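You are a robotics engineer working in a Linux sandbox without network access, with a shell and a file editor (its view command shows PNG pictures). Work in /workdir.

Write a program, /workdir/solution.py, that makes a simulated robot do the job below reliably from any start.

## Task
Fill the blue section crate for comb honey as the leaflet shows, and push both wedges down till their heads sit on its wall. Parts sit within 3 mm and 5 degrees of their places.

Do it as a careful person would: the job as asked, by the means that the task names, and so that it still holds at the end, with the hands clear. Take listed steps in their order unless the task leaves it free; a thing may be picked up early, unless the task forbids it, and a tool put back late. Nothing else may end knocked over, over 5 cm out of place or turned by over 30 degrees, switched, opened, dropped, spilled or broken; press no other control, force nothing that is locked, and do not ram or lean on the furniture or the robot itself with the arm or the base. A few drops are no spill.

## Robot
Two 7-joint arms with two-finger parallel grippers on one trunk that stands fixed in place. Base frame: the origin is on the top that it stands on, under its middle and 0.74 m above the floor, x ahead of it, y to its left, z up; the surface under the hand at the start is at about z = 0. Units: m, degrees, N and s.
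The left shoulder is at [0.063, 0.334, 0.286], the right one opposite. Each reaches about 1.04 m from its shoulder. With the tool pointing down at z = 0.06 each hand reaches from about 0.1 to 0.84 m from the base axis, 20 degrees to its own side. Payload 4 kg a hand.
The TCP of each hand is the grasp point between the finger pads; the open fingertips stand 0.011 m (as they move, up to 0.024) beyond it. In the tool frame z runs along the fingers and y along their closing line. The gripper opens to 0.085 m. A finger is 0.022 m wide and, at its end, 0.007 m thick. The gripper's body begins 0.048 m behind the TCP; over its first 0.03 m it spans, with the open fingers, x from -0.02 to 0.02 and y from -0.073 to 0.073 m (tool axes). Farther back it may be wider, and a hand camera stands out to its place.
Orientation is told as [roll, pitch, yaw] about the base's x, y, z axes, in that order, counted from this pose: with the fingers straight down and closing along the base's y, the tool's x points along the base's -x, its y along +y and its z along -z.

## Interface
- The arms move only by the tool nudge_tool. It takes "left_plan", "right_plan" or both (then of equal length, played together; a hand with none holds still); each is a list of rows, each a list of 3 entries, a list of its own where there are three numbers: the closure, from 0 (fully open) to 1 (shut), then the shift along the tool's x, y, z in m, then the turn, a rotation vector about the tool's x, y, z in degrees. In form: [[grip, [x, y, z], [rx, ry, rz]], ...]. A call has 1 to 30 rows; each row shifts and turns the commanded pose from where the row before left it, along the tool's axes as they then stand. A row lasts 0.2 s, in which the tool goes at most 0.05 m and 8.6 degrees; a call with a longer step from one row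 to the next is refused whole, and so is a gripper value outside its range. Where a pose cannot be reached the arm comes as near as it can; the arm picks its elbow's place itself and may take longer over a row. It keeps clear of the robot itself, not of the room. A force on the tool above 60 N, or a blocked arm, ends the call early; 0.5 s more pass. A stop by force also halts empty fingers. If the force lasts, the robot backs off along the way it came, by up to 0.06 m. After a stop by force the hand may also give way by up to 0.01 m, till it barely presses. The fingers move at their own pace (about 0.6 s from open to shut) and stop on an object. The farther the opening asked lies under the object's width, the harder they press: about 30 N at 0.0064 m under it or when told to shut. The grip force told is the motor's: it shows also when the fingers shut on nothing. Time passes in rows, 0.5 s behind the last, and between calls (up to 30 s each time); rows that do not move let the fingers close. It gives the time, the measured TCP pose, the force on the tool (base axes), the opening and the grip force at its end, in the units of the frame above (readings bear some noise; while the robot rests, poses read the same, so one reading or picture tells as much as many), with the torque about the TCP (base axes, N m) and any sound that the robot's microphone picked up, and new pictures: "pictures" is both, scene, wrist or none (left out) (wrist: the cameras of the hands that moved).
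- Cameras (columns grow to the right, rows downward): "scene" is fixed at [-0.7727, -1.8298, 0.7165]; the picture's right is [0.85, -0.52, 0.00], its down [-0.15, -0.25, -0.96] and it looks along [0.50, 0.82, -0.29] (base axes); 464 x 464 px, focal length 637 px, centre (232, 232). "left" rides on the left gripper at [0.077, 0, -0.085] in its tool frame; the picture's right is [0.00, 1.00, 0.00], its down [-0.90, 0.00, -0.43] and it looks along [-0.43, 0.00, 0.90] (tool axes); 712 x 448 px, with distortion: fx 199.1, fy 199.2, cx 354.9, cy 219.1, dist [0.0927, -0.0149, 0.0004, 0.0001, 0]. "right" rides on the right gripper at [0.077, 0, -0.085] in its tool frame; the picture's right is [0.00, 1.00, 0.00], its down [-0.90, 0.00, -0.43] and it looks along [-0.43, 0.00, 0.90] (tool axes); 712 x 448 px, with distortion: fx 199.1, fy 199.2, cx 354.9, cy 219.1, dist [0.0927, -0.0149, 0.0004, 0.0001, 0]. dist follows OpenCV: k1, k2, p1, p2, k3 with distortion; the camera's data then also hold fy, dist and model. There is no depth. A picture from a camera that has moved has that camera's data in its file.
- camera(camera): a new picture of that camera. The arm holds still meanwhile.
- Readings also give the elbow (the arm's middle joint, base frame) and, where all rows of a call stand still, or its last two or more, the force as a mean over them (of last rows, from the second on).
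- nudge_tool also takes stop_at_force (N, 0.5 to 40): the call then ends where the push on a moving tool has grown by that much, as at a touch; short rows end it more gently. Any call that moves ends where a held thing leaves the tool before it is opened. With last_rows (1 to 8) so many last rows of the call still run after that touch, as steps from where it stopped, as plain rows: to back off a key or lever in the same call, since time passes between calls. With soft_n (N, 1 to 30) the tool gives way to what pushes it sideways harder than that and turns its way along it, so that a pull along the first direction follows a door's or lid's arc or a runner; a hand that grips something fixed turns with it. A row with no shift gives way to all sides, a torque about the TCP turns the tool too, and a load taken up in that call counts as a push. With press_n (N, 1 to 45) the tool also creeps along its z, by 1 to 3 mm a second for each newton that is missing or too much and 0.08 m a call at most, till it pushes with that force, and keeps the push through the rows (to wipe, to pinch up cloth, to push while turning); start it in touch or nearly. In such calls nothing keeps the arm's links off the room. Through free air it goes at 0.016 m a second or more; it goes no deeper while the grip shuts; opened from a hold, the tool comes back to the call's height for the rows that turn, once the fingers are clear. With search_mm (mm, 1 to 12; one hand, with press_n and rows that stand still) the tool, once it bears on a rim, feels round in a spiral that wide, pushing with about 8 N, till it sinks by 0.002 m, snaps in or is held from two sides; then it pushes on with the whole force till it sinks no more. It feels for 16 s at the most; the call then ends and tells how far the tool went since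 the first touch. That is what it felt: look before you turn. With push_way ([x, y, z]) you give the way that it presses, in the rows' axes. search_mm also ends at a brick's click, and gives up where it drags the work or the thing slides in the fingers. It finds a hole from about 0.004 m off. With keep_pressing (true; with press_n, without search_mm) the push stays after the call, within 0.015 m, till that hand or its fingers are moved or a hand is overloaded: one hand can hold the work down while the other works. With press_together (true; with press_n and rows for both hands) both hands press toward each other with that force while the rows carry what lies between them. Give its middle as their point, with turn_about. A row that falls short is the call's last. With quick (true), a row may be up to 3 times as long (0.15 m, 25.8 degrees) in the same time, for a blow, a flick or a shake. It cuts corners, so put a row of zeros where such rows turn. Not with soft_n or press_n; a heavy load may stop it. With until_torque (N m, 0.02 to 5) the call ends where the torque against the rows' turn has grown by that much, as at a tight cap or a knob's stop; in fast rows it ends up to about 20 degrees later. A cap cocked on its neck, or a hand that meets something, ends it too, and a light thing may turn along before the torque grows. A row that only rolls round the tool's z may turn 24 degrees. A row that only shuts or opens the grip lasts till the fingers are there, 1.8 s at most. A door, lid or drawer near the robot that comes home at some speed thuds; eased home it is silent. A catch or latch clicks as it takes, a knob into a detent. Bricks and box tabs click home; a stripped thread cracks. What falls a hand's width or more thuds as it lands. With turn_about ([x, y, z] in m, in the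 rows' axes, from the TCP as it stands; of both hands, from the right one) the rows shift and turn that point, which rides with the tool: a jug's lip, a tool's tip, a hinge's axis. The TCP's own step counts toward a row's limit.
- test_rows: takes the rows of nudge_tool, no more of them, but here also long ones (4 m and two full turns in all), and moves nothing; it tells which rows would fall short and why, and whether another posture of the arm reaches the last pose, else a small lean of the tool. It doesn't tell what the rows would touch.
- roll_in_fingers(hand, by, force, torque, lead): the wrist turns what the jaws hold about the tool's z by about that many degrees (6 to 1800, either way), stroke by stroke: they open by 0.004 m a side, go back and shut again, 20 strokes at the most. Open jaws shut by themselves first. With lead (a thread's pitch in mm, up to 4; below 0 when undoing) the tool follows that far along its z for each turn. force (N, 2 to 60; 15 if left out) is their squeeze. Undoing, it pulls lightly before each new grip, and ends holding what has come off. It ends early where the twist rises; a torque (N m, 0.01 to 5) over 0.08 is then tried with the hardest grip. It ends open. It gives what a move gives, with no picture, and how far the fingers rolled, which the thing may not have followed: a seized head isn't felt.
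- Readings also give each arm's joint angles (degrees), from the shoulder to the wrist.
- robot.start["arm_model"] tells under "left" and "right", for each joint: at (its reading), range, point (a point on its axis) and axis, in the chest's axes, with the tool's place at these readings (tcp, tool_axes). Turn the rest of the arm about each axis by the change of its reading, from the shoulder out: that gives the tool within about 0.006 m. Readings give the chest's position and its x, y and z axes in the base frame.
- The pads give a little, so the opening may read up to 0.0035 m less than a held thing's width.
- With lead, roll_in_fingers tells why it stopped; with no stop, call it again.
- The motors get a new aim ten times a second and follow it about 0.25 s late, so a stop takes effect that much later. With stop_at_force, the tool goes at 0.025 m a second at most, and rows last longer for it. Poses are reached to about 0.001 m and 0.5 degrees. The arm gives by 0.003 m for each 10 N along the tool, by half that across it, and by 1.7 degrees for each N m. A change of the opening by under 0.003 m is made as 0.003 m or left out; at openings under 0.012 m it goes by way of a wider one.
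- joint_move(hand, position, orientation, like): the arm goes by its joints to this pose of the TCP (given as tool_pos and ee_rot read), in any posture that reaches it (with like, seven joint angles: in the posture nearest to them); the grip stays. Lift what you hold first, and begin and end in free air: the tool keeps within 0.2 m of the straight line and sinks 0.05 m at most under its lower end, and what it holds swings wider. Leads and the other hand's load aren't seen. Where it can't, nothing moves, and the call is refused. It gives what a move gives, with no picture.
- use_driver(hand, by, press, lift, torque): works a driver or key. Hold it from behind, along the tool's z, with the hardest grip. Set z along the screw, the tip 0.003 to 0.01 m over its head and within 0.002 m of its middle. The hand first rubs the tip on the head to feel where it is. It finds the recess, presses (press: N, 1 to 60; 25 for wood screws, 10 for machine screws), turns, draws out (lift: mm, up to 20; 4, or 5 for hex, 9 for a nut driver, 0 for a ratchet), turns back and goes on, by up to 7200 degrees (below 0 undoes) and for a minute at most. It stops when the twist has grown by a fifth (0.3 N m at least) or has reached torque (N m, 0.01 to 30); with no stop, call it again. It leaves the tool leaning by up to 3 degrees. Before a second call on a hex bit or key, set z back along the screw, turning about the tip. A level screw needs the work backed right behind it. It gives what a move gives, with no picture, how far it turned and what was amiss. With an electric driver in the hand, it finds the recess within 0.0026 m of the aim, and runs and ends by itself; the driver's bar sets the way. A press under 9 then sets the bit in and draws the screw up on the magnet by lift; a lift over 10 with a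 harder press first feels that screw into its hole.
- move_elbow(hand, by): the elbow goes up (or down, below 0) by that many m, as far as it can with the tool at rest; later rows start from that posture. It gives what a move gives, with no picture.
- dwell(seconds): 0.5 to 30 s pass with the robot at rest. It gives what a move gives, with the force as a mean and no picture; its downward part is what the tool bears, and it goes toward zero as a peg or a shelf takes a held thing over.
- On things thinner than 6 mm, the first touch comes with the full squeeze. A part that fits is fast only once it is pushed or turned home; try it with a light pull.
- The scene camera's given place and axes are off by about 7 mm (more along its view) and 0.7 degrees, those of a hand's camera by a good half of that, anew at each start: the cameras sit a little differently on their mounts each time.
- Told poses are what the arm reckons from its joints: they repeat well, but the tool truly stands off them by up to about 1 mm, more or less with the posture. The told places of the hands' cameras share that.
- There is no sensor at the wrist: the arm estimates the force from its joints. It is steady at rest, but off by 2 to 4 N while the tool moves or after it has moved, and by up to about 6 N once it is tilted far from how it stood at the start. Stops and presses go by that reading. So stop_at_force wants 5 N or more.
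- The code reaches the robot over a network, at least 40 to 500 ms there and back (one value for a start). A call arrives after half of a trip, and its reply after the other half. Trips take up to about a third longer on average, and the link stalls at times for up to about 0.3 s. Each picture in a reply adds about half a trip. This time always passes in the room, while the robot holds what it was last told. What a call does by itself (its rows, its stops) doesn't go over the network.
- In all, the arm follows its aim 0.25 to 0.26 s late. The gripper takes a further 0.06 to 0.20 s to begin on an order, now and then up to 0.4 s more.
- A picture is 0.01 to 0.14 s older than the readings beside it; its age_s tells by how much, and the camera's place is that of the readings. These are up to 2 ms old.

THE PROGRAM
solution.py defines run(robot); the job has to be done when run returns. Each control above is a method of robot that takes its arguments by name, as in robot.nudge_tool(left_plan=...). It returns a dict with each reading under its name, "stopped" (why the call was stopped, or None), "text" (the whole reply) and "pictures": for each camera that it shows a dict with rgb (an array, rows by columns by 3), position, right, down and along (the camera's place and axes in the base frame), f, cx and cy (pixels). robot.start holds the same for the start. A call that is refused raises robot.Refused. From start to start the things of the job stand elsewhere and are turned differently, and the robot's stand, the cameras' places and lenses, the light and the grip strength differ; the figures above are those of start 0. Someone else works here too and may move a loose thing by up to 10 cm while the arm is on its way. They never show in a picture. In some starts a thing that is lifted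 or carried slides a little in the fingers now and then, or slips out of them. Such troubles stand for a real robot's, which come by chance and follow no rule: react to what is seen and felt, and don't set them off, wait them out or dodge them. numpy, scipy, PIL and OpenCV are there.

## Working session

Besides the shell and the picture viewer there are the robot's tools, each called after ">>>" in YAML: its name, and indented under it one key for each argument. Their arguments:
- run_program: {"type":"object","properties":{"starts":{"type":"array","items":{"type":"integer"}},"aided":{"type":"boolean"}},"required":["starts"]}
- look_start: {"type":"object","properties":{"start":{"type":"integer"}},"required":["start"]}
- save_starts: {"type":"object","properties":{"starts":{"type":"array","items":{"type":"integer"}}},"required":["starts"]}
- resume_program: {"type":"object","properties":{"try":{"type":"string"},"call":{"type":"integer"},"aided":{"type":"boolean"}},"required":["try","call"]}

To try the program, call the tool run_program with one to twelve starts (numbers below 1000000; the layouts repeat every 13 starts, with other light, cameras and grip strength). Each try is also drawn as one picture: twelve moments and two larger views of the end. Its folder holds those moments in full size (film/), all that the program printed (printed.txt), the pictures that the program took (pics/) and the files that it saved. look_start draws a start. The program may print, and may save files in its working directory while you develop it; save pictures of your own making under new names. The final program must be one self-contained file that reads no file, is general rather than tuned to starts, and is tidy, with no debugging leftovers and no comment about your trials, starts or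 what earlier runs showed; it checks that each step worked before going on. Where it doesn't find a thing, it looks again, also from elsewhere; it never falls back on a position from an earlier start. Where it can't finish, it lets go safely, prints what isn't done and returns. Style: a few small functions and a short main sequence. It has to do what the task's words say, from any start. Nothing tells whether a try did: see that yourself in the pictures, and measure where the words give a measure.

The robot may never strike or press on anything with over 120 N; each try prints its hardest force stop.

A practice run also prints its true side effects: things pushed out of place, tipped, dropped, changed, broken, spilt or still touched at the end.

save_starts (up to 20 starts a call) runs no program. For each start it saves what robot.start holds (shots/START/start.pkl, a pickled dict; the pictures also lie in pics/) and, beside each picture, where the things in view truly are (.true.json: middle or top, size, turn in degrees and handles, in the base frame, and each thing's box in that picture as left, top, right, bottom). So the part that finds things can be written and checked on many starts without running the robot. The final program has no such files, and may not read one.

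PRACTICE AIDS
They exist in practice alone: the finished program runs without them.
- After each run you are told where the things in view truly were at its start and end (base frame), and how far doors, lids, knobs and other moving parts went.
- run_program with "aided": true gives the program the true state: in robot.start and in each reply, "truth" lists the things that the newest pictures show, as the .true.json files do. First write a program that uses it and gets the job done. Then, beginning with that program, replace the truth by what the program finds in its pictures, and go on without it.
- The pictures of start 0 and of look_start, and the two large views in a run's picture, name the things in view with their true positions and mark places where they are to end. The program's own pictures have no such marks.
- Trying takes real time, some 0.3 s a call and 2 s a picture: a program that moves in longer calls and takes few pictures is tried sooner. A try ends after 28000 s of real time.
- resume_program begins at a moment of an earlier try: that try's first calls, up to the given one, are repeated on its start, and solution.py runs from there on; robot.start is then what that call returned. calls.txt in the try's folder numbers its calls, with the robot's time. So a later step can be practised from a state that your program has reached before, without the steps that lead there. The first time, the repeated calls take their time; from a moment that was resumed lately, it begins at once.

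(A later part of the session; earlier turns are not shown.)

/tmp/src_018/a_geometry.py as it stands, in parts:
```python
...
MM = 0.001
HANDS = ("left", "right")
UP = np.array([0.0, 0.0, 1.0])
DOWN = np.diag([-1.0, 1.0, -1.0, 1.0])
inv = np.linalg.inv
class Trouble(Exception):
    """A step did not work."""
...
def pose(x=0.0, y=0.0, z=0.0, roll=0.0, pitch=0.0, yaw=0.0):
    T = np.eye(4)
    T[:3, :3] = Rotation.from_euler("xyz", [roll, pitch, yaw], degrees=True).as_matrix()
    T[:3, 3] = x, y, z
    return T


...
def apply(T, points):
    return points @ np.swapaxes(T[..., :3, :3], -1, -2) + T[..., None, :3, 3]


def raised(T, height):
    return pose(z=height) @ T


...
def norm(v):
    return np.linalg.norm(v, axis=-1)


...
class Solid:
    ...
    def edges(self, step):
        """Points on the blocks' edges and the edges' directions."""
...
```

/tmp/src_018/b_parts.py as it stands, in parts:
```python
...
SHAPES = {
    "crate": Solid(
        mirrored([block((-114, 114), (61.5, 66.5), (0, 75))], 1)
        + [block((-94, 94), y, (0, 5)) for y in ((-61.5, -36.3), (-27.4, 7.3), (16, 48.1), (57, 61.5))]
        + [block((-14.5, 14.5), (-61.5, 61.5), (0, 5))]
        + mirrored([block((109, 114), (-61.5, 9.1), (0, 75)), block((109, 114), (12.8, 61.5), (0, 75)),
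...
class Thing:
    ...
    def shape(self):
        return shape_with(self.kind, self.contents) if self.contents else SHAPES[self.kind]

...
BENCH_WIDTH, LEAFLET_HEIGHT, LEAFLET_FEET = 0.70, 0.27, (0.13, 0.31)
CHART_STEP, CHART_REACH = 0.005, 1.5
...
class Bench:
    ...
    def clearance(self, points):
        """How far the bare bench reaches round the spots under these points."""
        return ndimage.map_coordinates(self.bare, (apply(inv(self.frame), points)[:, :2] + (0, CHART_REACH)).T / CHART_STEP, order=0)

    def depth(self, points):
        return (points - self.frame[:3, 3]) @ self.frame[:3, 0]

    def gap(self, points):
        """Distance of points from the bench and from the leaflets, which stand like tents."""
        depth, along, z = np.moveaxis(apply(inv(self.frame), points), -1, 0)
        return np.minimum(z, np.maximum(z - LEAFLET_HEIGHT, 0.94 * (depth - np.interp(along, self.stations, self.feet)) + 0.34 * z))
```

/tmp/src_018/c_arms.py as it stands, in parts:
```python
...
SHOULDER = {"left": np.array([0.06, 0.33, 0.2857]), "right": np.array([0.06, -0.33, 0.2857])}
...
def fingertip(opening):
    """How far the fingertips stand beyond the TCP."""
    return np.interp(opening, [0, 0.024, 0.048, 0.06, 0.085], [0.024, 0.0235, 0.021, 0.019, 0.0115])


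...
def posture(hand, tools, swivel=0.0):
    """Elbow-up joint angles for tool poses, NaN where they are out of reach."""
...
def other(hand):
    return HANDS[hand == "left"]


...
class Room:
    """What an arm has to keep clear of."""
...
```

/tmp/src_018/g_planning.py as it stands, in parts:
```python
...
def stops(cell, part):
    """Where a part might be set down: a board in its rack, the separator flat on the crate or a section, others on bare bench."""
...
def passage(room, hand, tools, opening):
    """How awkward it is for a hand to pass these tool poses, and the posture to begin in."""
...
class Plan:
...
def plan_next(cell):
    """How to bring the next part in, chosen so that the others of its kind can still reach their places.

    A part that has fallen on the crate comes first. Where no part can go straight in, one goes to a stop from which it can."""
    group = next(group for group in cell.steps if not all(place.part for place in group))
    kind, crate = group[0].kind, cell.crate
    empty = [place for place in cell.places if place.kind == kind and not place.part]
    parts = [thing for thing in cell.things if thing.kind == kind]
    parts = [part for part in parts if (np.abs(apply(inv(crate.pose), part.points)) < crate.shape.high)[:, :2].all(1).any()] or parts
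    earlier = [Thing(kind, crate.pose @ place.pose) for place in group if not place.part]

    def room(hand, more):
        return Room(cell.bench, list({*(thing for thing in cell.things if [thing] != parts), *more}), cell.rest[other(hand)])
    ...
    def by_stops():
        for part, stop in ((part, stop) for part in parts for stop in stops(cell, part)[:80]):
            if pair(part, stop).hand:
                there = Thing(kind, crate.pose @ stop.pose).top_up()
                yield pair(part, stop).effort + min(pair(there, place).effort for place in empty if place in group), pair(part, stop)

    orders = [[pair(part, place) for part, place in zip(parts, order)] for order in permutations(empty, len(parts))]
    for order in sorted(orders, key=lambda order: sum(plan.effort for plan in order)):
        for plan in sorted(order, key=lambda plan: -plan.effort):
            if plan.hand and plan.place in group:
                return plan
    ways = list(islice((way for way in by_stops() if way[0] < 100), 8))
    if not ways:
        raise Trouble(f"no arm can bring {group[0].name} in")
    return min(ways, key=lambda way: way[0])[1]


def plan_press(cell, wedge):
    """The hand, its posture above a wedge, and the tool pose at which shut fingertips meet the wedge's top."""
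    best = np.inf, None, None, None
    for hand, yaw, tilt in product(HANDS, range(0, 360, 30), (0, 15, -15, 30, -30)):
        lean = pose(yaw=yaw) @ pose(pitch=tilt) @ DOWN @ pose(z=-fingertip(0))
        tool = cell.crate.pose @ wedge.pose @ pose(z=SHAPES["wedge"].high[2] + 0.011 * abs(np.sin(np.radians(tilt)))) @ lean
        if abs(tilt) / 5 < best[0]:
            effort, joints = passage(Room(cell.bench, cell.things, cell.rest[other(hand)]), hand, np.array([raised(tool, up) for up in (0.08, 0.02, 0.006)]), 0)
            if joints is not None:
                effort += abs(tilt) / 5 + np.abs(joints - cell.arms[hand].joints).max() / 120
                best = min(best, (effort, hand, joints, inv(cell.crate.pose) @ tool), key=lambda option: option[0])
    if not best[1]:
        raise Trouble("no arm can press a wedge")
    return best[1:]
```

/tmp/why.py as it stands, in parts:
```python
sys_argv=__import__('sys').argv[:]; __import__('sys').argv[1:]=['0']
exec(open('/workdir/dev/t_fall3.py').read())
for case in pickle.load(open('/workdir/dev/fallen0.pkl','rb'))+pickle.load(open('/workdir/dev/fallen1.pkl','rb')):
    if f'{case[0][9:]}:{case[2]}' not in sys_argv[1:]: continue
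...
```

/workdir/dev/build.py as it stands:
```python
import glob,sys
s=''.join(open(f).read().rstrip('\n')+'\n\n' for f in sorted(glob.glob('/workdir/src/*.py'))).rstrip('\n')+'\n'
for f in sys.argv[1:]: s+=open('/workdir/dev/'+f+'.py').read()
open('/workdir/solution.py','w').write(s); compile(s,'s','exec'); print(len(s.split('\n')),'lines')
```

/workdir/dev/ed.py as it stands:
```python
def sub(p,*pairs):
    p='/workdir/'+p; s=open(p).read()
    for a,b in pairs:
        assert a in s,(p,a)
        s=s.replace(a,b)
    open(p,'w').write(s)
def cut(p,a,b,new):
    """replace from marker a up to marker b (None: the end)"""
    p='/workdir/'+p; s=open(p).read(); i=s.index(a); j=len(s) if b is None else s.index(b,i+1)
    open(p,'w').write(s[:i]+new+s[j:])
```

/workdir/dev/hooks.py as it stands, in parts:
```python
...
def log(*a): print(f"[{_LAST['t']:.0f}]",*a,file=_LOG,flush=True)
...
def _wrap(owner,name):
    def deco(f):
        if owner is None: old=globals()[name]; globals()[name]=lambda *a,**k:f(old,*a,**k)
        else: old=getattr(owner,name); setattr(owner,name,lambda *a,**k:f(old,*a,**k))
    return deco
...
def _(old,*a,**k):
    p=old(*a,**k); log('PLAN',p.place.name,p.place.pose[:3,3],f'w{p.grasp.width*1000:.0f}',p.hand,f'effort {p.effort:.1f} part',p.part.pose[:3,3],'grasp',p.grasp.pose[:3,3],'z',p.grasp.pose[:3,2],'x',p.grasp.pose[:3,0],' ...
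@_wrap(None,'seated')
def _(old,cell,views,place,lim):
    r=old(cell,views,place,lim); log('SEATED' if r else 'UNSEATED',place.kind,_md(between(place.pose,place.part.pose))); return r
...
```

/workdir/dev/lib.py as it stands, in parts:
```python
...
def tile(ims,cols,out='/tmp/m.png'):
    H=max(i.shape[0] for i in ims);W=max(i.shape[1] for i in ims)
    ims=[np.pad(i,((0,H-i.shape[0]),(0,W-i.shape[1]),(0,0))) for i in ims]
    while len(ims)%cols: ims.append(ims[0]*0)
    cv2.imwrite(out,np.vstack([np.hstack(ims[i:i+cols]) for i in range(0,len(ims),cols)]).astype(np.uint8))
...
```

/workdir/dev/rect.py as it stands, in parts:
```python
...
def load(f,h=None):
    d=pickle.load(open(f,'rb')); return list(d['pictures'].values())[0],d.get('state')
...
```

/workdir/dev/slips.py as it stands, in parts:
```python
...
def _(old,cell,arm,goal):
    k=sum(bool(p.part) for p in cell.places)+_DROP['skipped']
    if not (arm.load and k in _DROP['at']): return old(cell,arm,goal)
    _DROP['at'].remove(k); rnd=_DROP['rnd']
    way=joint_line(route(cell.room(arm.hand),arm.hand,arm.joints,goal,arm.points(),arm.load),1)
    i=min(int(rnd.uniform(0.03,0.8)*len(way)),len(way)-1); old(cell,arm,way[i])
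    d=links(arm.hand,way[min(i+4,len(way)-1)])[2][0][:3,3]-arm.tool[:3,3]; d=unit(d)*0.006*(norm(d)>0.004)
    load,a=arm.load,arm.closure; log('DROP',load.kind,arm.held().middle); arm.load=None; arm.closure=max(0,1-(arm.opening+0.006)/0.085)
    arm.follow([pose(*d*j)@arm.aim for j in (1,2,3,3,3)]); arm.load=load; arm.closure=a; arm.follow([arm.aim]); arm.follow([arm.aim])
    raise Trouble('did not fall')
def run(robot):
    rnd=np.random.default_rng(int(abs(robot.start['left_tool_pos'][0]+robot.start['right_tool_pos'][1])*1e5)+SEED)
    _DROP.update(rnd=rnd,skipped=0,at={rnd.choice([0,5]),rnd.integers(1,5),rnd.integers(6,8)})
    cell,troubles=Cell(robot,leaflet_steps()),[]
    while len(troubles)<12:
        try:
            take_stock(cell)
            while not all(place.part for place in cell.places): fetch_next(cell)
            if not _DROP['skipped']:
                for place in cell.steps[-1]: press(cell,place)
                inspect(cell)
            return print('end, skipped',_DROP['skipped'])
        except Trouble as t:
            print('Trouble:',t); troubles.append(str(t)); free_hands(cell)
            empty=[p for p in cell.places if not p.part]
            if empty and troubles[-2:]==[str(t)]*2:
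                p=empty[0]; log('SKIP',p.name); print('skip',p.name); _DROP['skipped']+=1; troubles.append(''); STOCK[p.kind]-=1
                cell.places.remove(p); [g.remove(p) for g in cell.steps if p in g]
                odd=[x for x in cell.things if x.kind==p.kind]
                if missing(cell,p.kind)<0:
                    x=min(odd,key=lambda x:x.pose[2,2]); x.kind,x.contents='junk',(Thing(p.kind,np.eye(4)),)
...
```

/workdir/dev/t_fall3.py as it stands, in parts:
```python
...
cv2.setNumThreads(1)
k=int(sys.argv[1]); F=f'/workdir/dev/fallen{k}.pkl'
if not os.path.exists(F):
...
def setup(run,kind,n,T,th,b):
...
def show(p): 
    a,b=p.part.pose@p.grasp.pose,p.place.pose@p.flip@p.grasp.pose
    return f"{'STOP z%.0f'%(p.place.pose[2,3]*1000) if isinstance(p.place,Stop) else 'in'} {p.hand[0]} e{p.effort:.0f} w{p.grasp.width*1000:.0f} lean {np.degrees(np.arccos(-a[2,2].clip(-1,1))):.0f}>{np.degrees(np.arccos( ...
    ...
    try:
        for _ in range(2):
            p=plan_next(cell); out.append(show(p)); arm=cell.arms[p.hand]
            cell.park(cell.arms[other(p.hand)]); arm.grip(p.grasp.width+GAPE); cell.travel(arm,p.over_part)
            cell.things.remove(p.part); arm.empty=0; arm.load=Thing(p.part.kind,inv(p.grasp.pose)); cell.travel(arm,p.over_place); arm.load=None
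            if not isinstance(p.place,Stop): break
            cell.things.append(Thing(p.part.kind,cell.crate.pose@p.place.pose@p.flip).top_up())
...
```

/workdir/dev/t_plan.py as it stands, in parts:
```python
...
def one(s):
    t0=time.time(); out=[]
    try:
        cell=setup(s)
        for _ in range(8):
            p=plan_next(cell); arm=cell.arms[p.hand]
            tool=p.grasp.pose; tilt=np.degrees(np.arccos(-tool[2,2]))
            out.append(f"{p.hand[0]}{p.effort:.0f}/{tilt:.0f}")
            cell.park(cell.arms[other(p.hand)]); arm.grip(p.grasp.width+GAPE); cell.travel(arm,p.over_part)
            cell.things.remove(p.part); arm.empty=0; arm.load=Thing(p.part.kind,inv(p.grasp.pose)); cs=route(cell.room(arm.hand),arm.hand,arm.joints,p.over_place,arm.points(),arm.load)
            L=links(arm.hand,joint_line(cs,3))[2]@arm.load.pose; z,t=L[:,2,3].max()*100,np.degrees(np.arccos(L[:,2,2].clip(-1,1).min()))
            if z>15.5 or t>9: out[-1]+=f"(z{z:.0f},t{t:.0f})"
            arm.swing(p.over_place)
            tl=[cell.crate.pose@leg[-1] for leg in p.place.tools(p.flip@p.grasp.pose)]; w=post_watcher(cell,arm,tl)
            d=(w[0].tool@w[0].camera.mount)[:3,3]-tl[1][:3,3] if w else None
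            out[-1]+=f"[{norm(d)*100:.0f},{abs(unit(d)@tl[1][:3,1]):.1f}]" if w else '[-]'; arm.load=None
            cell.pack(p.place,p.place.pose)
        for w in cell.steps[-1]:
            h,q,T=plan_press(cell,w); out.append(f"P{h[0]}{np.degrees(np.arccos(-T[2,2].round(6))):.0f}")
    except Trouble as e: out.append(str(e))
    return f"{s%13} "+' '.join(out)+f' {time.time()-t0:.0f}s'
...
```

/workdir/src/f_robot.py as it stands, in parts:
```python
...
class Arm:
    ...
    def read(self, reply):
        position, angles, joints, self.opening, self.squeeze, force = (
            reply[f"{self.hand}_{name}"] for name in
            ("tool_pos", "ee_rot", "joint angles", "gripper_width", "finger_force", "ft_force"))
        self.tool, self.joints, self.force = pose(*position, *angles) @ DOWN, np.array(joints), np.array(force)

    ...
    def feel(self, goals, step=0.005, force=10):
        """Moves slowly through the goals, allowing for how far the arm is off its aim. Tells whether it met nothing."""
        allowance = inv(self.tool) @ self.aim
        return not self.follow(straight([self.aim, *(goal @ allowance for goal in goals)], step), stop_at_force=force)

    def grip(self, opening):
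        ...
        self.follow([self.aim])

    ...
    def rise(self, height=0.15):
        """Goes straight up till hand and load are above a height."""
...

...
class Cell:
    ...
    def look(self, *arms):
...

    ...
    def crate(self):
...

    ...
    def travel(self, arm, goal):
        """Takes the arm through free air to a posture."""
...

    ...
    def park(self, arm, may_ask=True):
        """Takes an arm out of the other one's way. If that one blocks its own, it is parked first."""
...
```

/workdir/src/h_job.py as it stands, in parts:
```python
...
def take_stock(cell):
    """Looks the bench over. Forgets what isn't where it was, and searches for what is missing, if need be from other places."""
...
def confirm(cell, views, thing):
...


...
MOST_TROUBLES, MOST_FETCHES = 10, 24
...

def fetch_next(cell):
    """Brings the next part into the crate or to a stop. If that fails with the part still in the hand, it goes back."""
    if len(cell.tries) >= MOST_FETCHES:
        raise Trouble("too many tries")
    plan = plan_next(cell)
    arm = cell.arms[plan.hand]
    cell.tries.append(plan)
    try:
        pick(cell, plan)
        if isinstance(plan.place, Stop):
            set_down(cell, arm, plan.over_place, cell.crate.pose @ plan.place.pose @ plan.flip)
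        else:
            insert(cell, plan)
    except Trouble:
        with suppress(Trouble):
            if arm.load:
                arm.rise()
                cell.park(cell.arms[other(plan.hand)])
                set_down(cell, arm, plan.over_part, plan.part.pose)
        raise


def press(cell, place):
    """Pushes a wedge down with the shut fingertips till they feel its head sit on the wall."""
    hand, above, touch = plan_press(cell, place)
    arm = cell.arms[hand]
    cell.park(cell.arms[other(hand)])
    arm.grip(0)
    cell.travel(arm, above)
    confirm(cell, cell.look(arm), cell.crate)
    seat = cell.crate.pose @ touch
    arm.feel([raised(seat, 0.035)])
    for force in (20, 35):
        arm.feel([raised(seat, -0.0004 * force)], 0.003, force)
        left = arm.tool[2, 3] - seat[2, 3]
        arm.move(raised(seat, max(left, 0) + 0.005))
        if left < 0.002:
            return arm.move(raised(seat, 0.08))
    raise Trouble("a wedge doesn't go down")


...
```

```bash
cd /workdir && cat > /tmp/e.py <<'E'
exec(open('/workdir/dev/ed.py').read())
sub('src/g_planning.py',('''    A part that has fallen on the crate comes first. Where no part can go straight in, one goes to a stop from which it can."""''',
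'''    A part that has fallen on the crate comes first. Where no part can go straight in, one goes to a stop from which it can.
    Where none can do that either, the plan has no hand."""'''),
('''    ways = list(islice((way for way in by_stops() if way[0] < 100), 8))
    if not ways:
        raise Trouble(f"no arm can bring {group[0].name} in")
    return min(ways, key=lambda way: way[0])[1]
''','''    ways = islice((way for way in by_stops() if way[0] < 100), 8)
    return min(ways, key=lambda way: way[0], default=(0, Plan(100, parts[len(cell.tries) % len(parts)])))[1]
'''))
cut('src/g_planning.py','def plan_press',None,'''def plan_touch(cell, spot, shift=np.zeros(3)):
    """The hand, its posture above a spot, and the tool pose at which shut fingertips meet the spot and can shift it. None if there is none."""
    least, best = np.inf, None
    for tilt, hand, yaw in product((0, 15, -15, 30, -30), HANDS, range(0, 360, 30)):
        if abs(tilt) / 5 < least:
            tool = raised(spot, 0.011 * abs(np.sin(np.radians(tilt)))) @ pose(yaw=yaw) @ pose(pitch=tilt) @ DOWN @ pose(z=-fingertip(0))
            way = [raised(tool, 0.08), raised(tool, 0.02)] + [pose(*k * shift) @ raised(tool, 0.006) for k in np.linspace(0, 1, 6)]
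            effort, joints = passage(Room(cell.bench, cell.things, cell.rest[other(hand)]), hand, np.array(way), 0)
            if joints is not None and (effort := effort + abs(tilt) / 5 + np.abs(joints - cell.arms[hand].joints).max() / 120) < least:
                least, best = effort, (hand, joints, tool)
    return best


def drags(cell, part):
    """Shifts by which a part can slide to open bench, the best first."""
    room = Room(cell.bench, [thing for thing in cell.things if thing is not part], None)
    shifts = [length * pose(yaw=yaw)[:3, 0] for length, yaw in product(np.arange(0.04, 0.21, 0.02), range(0, 360, 10))]
    worth = [min(cell.bench.clearance(part.points + shift).min(), 0.06) - 0.15 * norm(shift) for shift in shifts]
    for shift in (shifts[i] for i in np.argsort(worth)[::-1]):
        way = part.points + 0.004 * UP + np.linspace(0, 1, 21)[:, None, None] * shift
        gaps = room.gap(way).min(1)
        if gaps.min() > min(gaps[0], 0.003) - MM and cell.bench.clearance(way[-1]).min() > 0 and cell.bench.depth(way[-1]).max() < BENCH_WIDTH - 0.05:
            yield shift
''')
cut('src/h_job.py','def fetch_next','    try:\n        pick','''def hover(cell, hand, above):
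    """Brings a hand with shut fingers to a posture."""
    cell.park(cell.arms[other(hand)])
    cell.arms[hand].grip(0)
    cell.travel(cell.arms[hand], above)
    return cell.arms[hand]


def drag(cell, part):
    """Slides a part that no hand can take to open bench, with shut fingertips on its top, and looks where it has got to."""
    surface = apply(part.pose, part.shape.surface(0.004))
    top = surface[surface[:, 2] > surface[:, 2].max() - 0.004]
    spot = pose(*top[norm(top - top.mean(0)).argmin(), :2], top[:, 2].max())
    for shift in islice(drags(cell, part), 0, 60, 3):
        if plan := plan_touch(cell, spot, shift):
            arm = hover(cell, *plan[:2])
            arm.feel([raised(plan[2], 0.02), raised(plan[2], -0.01)], 0.003, 6)
            arm.feel([pose(*shift) @ raised(arm.tool, -0.002)], force=20)
            part.pose = pose(*(arm.tool - plan[2])[:2, 3]) @ part.pose
            arm.rise()
            return take_stock(cell)
    raise Trouble(f"no hand can take the {part.kind}")


def fetch_next(cell):
    """Brings the next part into the crate or nearer to it. If that fails with the part still in the hand, it goes back."""
    if len(cell.tries) >= MOST_FETCHES:
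        raise Trouble("too many tries")
    plan = plan_next(cell)
    cell.tries.append(plan)
    if not plan.hand:
        return drag(cell, plan.part)
    arm = cell.arms[plan.hand]
''')
cut('src/h_job.py','    hand, above, touch = plan_press','    arm.feel([raised(seat, 0.035)])','''    before = cell.crate.pose
    plan = plan_touch(cell, before @ place.pose @ pose(z=SHAPES["wedge"].high[2]))
    if not plan:
        raise Trouble("no hand can press a wedge")
    arm = hover(cell, *plan[:2])
    confirm(cell, cell.look(arm), cell.crate)
    seat = cell.crate.pose @ inv(before) @ plan[2]
''')
sub('dev/hooks.py',("    p=old(*a,**k); log('PLAN'","    p=old(*a,**k)\n    if not p.hand: log('PLAN none',p.part.kind,p.part.middle); return p\n    log('PLAN'"))
sub('dev/t_plan.py',("h,q,T=plan_press(cell,w)","h,q,T=plan_touch(cell,cell.crate.pose@w.pose@pose(z=.082))"))
sub('dev/t_fall3.py',("p=plan_next(cell); out.append(show(p));","""p=plan_next(cell)
            if not p.hand:
                cell.tries.append(p); _ts=take_stock; take_stock=lambda c:None; b=p.part.middle; drag(cell,p.part); out.append(f'drag {(p.part.middle-b)[:2]*100}'); continue
            out.append(show(p));"""),("range(2)","range(4)"))
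E
python /tmp/e.py; (OMP_NUM_THREADS=1 python dev/t_fall3.py 0 > /tmp/f0.txt 2>&1 &) ; OMP_NUM_THREADS=1 timeout 560 python dev/t_fall3.py 1 > /tmp/f1.txt 2>&1; cat /tmp/f0.txt /tmp/f1.txt | cut -c1-170
```

```text
2 sep 14 z90 t30 d0.46 in l e5 w3 lean 1>30 0s
2 sec 34 z53 t1 d0.44 in l e6 w48 lean 20>20 3s
2 sec 54 z53 t0 d0.59 in l e3 w48 lean 10>10 4s
2 wed 74 z11 t90 d0.53 STOP z10 l e1 w24 lean 0>0 | in l e11 w24 lean 30>60 13s
4 sep 14 z22 t57 d0.44 in r e25 w3 lean 62>30 4s
4 sec 44 z24 t90 d0.62 STOP z52 r e11 w3 lean 40>50 | in r e8 w48 lean 30>30 31s
4 fol 64 z35 t69 d0.41 in r e9 w56 lean 19>50 1s
4 wed 84 z17 t85 d0.59 drag [9.397 3.42 ] | in r e22 w24 lean 32>80 5s
5 sec 24 z23 t90 d0.51 STOP z1 r e11 w3 lean 50>40 | in l e0 w48 lean 0>0 25s
5 sec 54 z59 t0 d0.60 in l e0 w48 lean 0>0 1s
5 wed 74 z22 t108 d0.53 drag [ 8.999 10.725] | drag [-1.368  3.759] | drag [-2.571  3.064] | drag [ 3.759 -1.368] 20s
6 sep 14 z8 t87 d0.44 STOP z109 l e2 w74 lean 4>0 | in l e15 w3 lean 90>0 52s
6 sec 34 z53 t0 d0.59 in r e2 w48 lean 0>0 1s
6 sec 54 z53 t0 d0.57 in r e2 w48 lean 0>0 1s
8 sec 46 z103 t82 d0.47 STOP z-0 l e10 w3 lean 32>50 | in l e6 w48 lean 10>10 18s
8 sec 66 z78 t63 d0.39 in l e17 w48 lean 68>10 2s
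8 wed 88 z11 t90 d0.55 in l e21 w20 lean 20>70 1s
9 fol 88 z68 t67 d0.44 in l e8 w56 lean 38>30 1s
9 wed 108 z12 t90 d0.60 in r e10 w20 lean 40>50 1s
11 sep 14 z77 t90 d0.48 STOP z109 l e4 w74 lean 10>10 | in r e17 w3 lean 90>10 63s
11 sec 34 z54 t0 d0.48 in r e1 w48 lean 10>10 6s
11 wed 67 z11 t90 d0.58 STOP z9 l e2 w24 lean 10>10 | in l e11 w24 lean 50>40 9s
13 sec 56 z54 t0 d0.36 in l e10 w48 lean 20>20 7s
13 fol 76 z39 t90 d0.37 STOP z9 r e19 w10 lean 84>20 | in r e5 w10 lean 10>10 2s
2 sec 24 z54 t0 d0.44 in l e6 w48 lean 20>20 3s
2 sec 44 z54 t0 d0.44 in l e6 w48 lean 30>30 3s
2 fol 64 z142 t0 d0.52 in l e1 w10 lean 10>10 0s
2 wed 84 z12 t90 d0.53 in l e16 w20 lean 0>90 1s
4 sec 34 z55 t0 d0.60 in l e7 w48 lean 30>30 6s
4 sec 54 z24 t90 d0.65 STOP z52 r e11 w3 lean 40>50 | in l e8 w48 lean 30>30 45s
4 wed 74 z13 t91 d0.59 drag [ 3.759 -1.368] | in l e11 w20 lean 31>60 5s
5 sep 14 z52 t0 d0.57 in l e0 w3 lean 0>0 0s
5 sec 34 z24 t90 d0.50 STOP z108 l e12 w3 lean 50>40 | in l e1 w48 lean 0>0 17s
5 fol 64 z5 t90 d0.68 ** no hand can take the follower 1s
5 wed 84 z21 t108 d0.59 drag [ 8.999 10.725] | drag [ 4. -0.] | drag [-3.939  0.695] | drag [ 4. -0.] 26s
6 sec 24 z54 t0 d0.59 in r e2 w48 lean 0>0 2s
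6 sec 44 z23 t90 d0.25 STOP z55 r e11 w3 lean 40>50 | in l e1 w48 lean 0>0 21s
8 sec 56 z78 t64 d0.39 in l e24 w48 lean 81>30 4s
8 wed 78 z12 t90 d0.54 drag [-2.778 15.757] | drag [-0.695  3.939] | drag [0. 4.] | drag [1.368 3.759] 59s
9 sec 78 z121 t48 d0.55 in r e9 w48 lean 44>20 1s
9 wed 98 z25 t101 d0.42 ** no hand can take the wedge 13s
10 sec 78 z24 t90 d0.56 STOP z54 r e12 w3 lean 50>40 | in l e3 w48 lean 0>0 18s
11 sec 24 z54 t0 d0.64 in r e1 w48 lean 10>10 6s
11 fol 56 z60 t90 d0.51 in l e11 w56 lean 49>50 0s
13 sec 46 z54 t0 d0.55 in l e12 w48 lean 20>20 4s
13 sec 66 z24 t90 d0.43 STOP z-0 l e11 w3 lean 50>40 | in l e10 w48 lean 20>20 42s
```

```bash
cd /workdir && cat /tmp/why.py; cat > /tmp/w2.py <<'E'
exec(open('/workdir/dev/t_fall3.py').read().replace("k=int(sys.argv[1])","k=0"))
cs=pickle.load(open('/workdir/dev/fallen0.pkl','rb'))+pickle.load(open('/workdir/dev/fallen1.pkl','rb'))
ims=[]
for key in sys.argv[1:]:
    case=next(c for c in cs if f'{c[0][9:]}:{c[2]}'==key); cell,part=setup(*case)
    b=cell.bench; im=cv2.cvtColor((np.minimum(b.bare,0.06)*2000+(b.bare>0)*80).astype(np.uint8),cv2.COLOR_GRAY2BGR); im=cv2.resize(im,None,fx=3,fy=3,interpolation=0)
    def px(P): q=(apply(inv(b.frame),P)[:,:2]+(0,CHART_REACH))/CHART_STEP*3; return q[:,::-1].astype(int)
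    for t in cell.things:
        for p in px(apply(t.pose,t.shape.edges(0.003)[0])): cv2.circle(im,tuple(map(int,p)),0,(0,0,255) if t is part else (255,120,0),-1)
    for p in px(np.array([*SHOULDER.values(),(0,0,0)])): cv2.circle(im,tuple(map(int,p)),30,(0,255,255),1)
    sh=list(islice(drags(cell,part),0,60,3))
    for s in sh: a,c=px(np.array([part.middle,part.middle+s])); cv2.line(im,tuple(map(int,a)),tuple(map(int,c)),(0,255,0),1)
    c=px(cell.crate.pose[None,:3,3])[0,0]; ims.append(im[:,max(c-330,0):c+330]); print(key,len(sh),len(stops(cell,part)),part.middle,part.pose[2,:3])
tile(ims,2)
E
OMP_NUM_THREADS=1 python /tmp/w2.py 8:78 5:74 9:98 5:64
```

```text
sys_argv=__import__('sys').argv[:]; __import__('sys').argv[1:]=['0']
exec(open('/workdir/dev/t_fall3.py').read())
for case in pickle.load(open('/workdir/dev/fallen0.pkl','rb'))+pickle.load(open('/workdir/dev/fallen1.pkl','rb')):
    if f'{case[0][9:]}:{case[2]}' not in sys_argv[1:]: continue
    cell,part=setup(*case); kind=part.kind; res=[]
    for g in grasps(kind,False)+grasps(kind,True):
        if np.isinf(g.strain(part.pose)): continue
        tools=np.array([raised(part.pose@g.backed(d),u) for d,u in ((0.025,LIFT-0.025),(0.025,0),(0,0))]); pts=hand_points(g.width+GAPE,0.005)
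        gaps={t.kind[:9]:Room(Bench(pose(-9)),[t],None).gap(apply(raised(tools,0)[:,:,:],pts)+0*UP).min() if 0 else t.shape.distance(apply(inv(t.pose)@tools,pts)).min() for t in cell.things if norm(t.middle-part.middle)<0.3}
        gaps['bench']=cell.bench.gap(apply(tools,pts)).min(); k=min(gaps,key=gaps.get)
        res.append((gaps[k],k,g,tools))
    res.sort(key=lambda r:-r[0]); ok=[r for r in res if r[0]>0.001]
    reach=[(r,h) for r in ok for h in HANDS if passage(cell.room(h,parked=True),h,r[3],r[2].width+GAPE)[1] is not None]
    print(case[0][9:],kind,case[2],'free',len(ok),'reach',len(reach),'stops',len(stops(cell,part)),'best',[(round(r[0]*1000,1),r[1],round(r[2].width*1000)) for r in res[:3]],'at',part.middle,'bare',round((cell.bench.bare>0.04).sum()*25e-6,3))
8:78 15 129 [0.275 0.608 0.012] [-1.    -0.007  0.001]
5:74 10 207 [0.744 0.338 0.022] [ 0.003 -0.949 -0.316]
9:98 8 150 [ 0.182 -0.208  0.025] [-0.925 -0.328 -0.191]
5:64 0 2 [0.792 0.234 0.005] [-0.002  1.     0.005]
```

View /tmp/m.png

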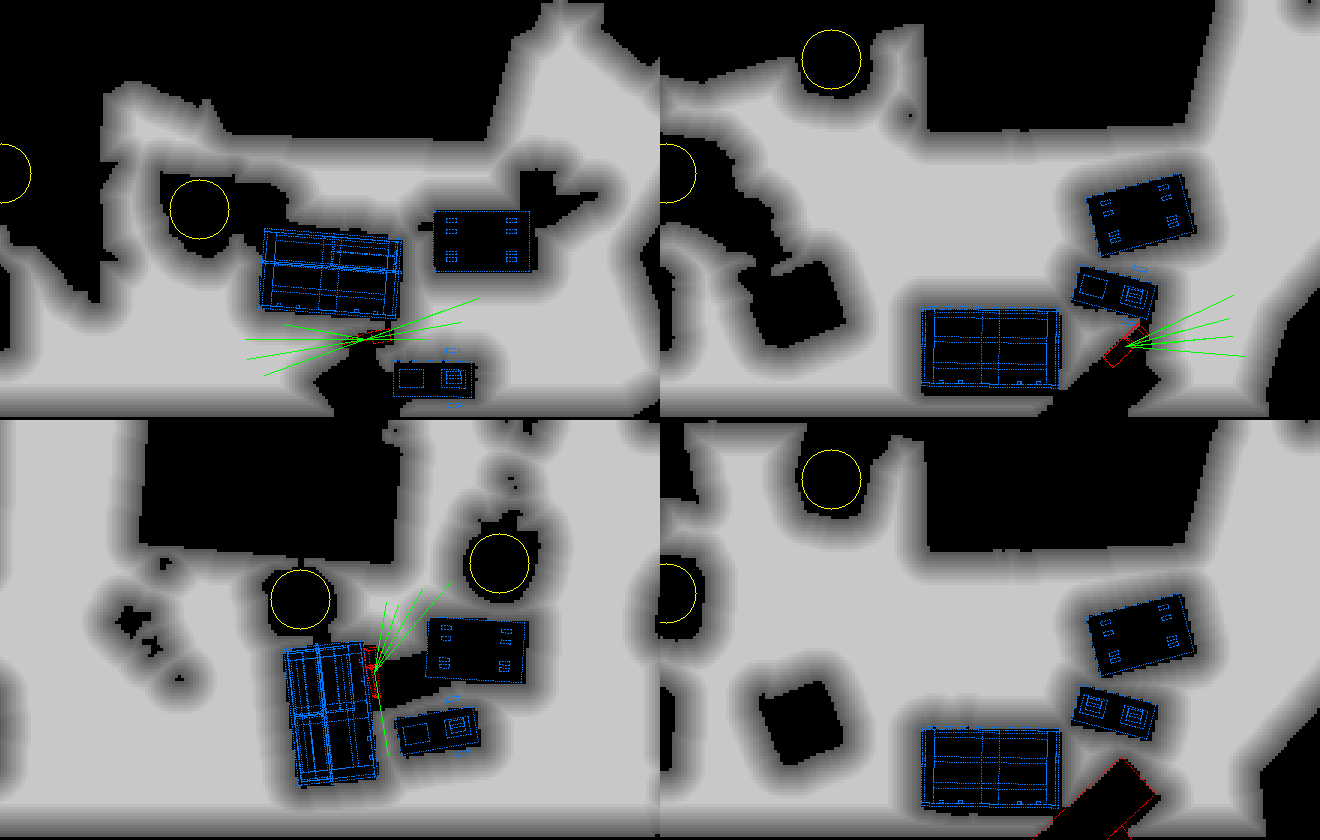

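```bash
cd /workdir && python - <<'E'
exec(open('/workdir/dev/ed.py').read())
sub('src/g_planning.py',('np.arange(0.04, 0.21, 0.02)','np.arange(0.05, 0.27, 0.03)'),('.min(), 0.06) - 0.15 * norm(shift)','.min(), 0.09) - 0.1 * norm(shift)'),('np.linspace(0, 1, 21)[:, None, None] * shift','np.linspace(0, 1, 41)[:, None, None] * shift'),('for k in np.linspace(0, 1, 6)]','for k in np.linspace(0, 1, int(norm(shift) / 0.02) + 1)]'))
E
OMP_NUM_THREADS=1 python dev/t_fall3.py 1 8:78 4:74 | cut -c1-170; OMP_NUM_THREADS=1 timeout 520 python dev/t_plan.py | cut -c1-200
```

```text
4 wed 74 z13 t91 d0.55 drag [  0. -26.] | in r e14 w20 lean 31>60 6s
8 wed 78 z12 t90 d0.61 drag [  3.994 -22.651] | STOP z12 r e6 w20 lean 20>20 | in r e11 w20 lean 40>50 24s
0 r9/20[32,0.5] r13/20[28,0.7] l9/20[36,0.4] r5/0[37,0.6] l4/10[28,0.5] r6/10[31,0.7] r10/20[31,0.5] r4/10[28,1.0] Pr0 Pl0 41s
1 l5/0(z17,t4)[29,0.6] l15/40(z17,t5)[-] l12/30(z16,t6)[37,0.7] l11/20[30,0.9] r3/0[30,0.7] l2/0[28,0.8] l11/0(z17,t2)[28,0.9] l3/0[27,0.8] Pr0 Pl0 96s
2 l6/10[28,0.4] l8/30[28,0.8] l3/10[30,0.7] r5/30[25,0.5] l3/0[31,0.7] l3/0[28,0.8] l2/10[27,1.0] l0/0[30,0.9] Pl0 Pl0 29s
3 l5/0[35,0.5] r15/40[26,0.8] r8/30[31,1.0] l7/30[26,0.8] r6/0[29,0.7] l3/10[30,0.7] r3/10[29,0.9] l0/0[31,0.9] Pr15 Pl0 32s
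4 l7/0[36,0.4] r10/30[31,1.0] r8/30[25,0.9] r5/0[27,0.6] l4/10[26,0.8] l3/10[25,0.5] r3/10[28,1.0] l0/0[30,0.9] Pr0 Pl0 37s
5 l3/0[32,0.6] l1/0[29,0.8] l1/0[29,0.8] l3/0[28,0.8] l2/0[28,0.8] l1/0[23,0.8] l0/0(z16,t0)[27,1.0] l0/0[28,0.9] Pl0 Pl0 13s
6 l3/0[37,0.5] r6/0[28,0.8] r2/0[29,0.8] r6/10[32,0.8] l4/0[30,0.6] r1/0[31,0.8] l6/0[33,1.0] l5/0(z17,t0)[32,0.9] Pl0 Pl0 24s
7 l3/0[27,0.8] l1/0[33,0.8] l1/0[33,0.8] r8/30[26,0.9] l3/0[28,0.8] l3/0[27,0.8] l3/10[27,0.9] l2/0[28,1.0] Pl0 Pl0 29s
8 l3/0[28,0.5] l12/20[29,0.8] l5/20[30,0.8] r7/30[27,0.8] l3/0[32,0.8] l2/0[28,0.8] l2/20[27,1.0] l0/0[27,1.0] Pl0 Pl0 25s
9 l3/0[38,0.7] r6/30[28,0.9] r2/10[30,0.9] r19/30[30,0.9] l7/40[29,1.0] l3/0[27,1.0] l4/30[27,0.8] l1/0[26,0.8] Pl0 Pl0 29s
10 l4/10[27,0.8] l7/30[39,1.0] l5/20[28,0.9] l12/20[34,1.0] l3/0[29,1.0] l2/0[27,0.8] l2/0[31,0.8] l1/0[36,0.7] Pl0 Pl0 29s
11 l8/20[27,0.6] r7/20[30,0.4] r2/10[31,0.8] r5/0[32,0.8] r2/0[34,0.7] l5/0[28,0.8] l2/10[27,1.0] l1/0[31,0.9] Pr0 Pr0 30s
12 r3/0(z17,t1)[35,1.0] r5/30[32,1.0] r4/20[28,1.0] r11/30[34,0.9] r7/20[30,0.9] r3/10[24,1.0] r6/30[27,0.7] r1/0[27,0.5] Pr0 Pr15 42s
```

```bash
cd /workdir && python - <<'E'
exec(open('/workdir/dev/ed.py').read())
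sub('dev/slips.py',('(arm.opening+0.006)','(arm.opening+0.008+0.012*(load.kind=="separator"))'),("for j in (1,2,3,3,3)]","for j in (1,2,3,3,3,3,3)]"),("troubles[-2:]==[str(t)]*2:","troubles[-2:]==[str(t)]*2 and 'slipped' not in str(t):"),("SEED=1","SEED=2"),
("at={rnd.choice([0,5]),rnd.integers(1,5),rnd.integers(6,8)}","at={rnd.choice([0,5,6]),rnd.integers(1,5),7}"))
open('/workdir/dev/hooks.py','a').write('''@_wrap(None,'plan_touch')
def _(old,cell,spot,*a):
    r=old(cell,spot,*a)
    if a and r: log('PLAN drag',spot[:3,3],a[0],r[0],'z',r[2][:3,2])
    return r
''')
E
python dev/build.py hooks slips
```

```text
1826 lines
```

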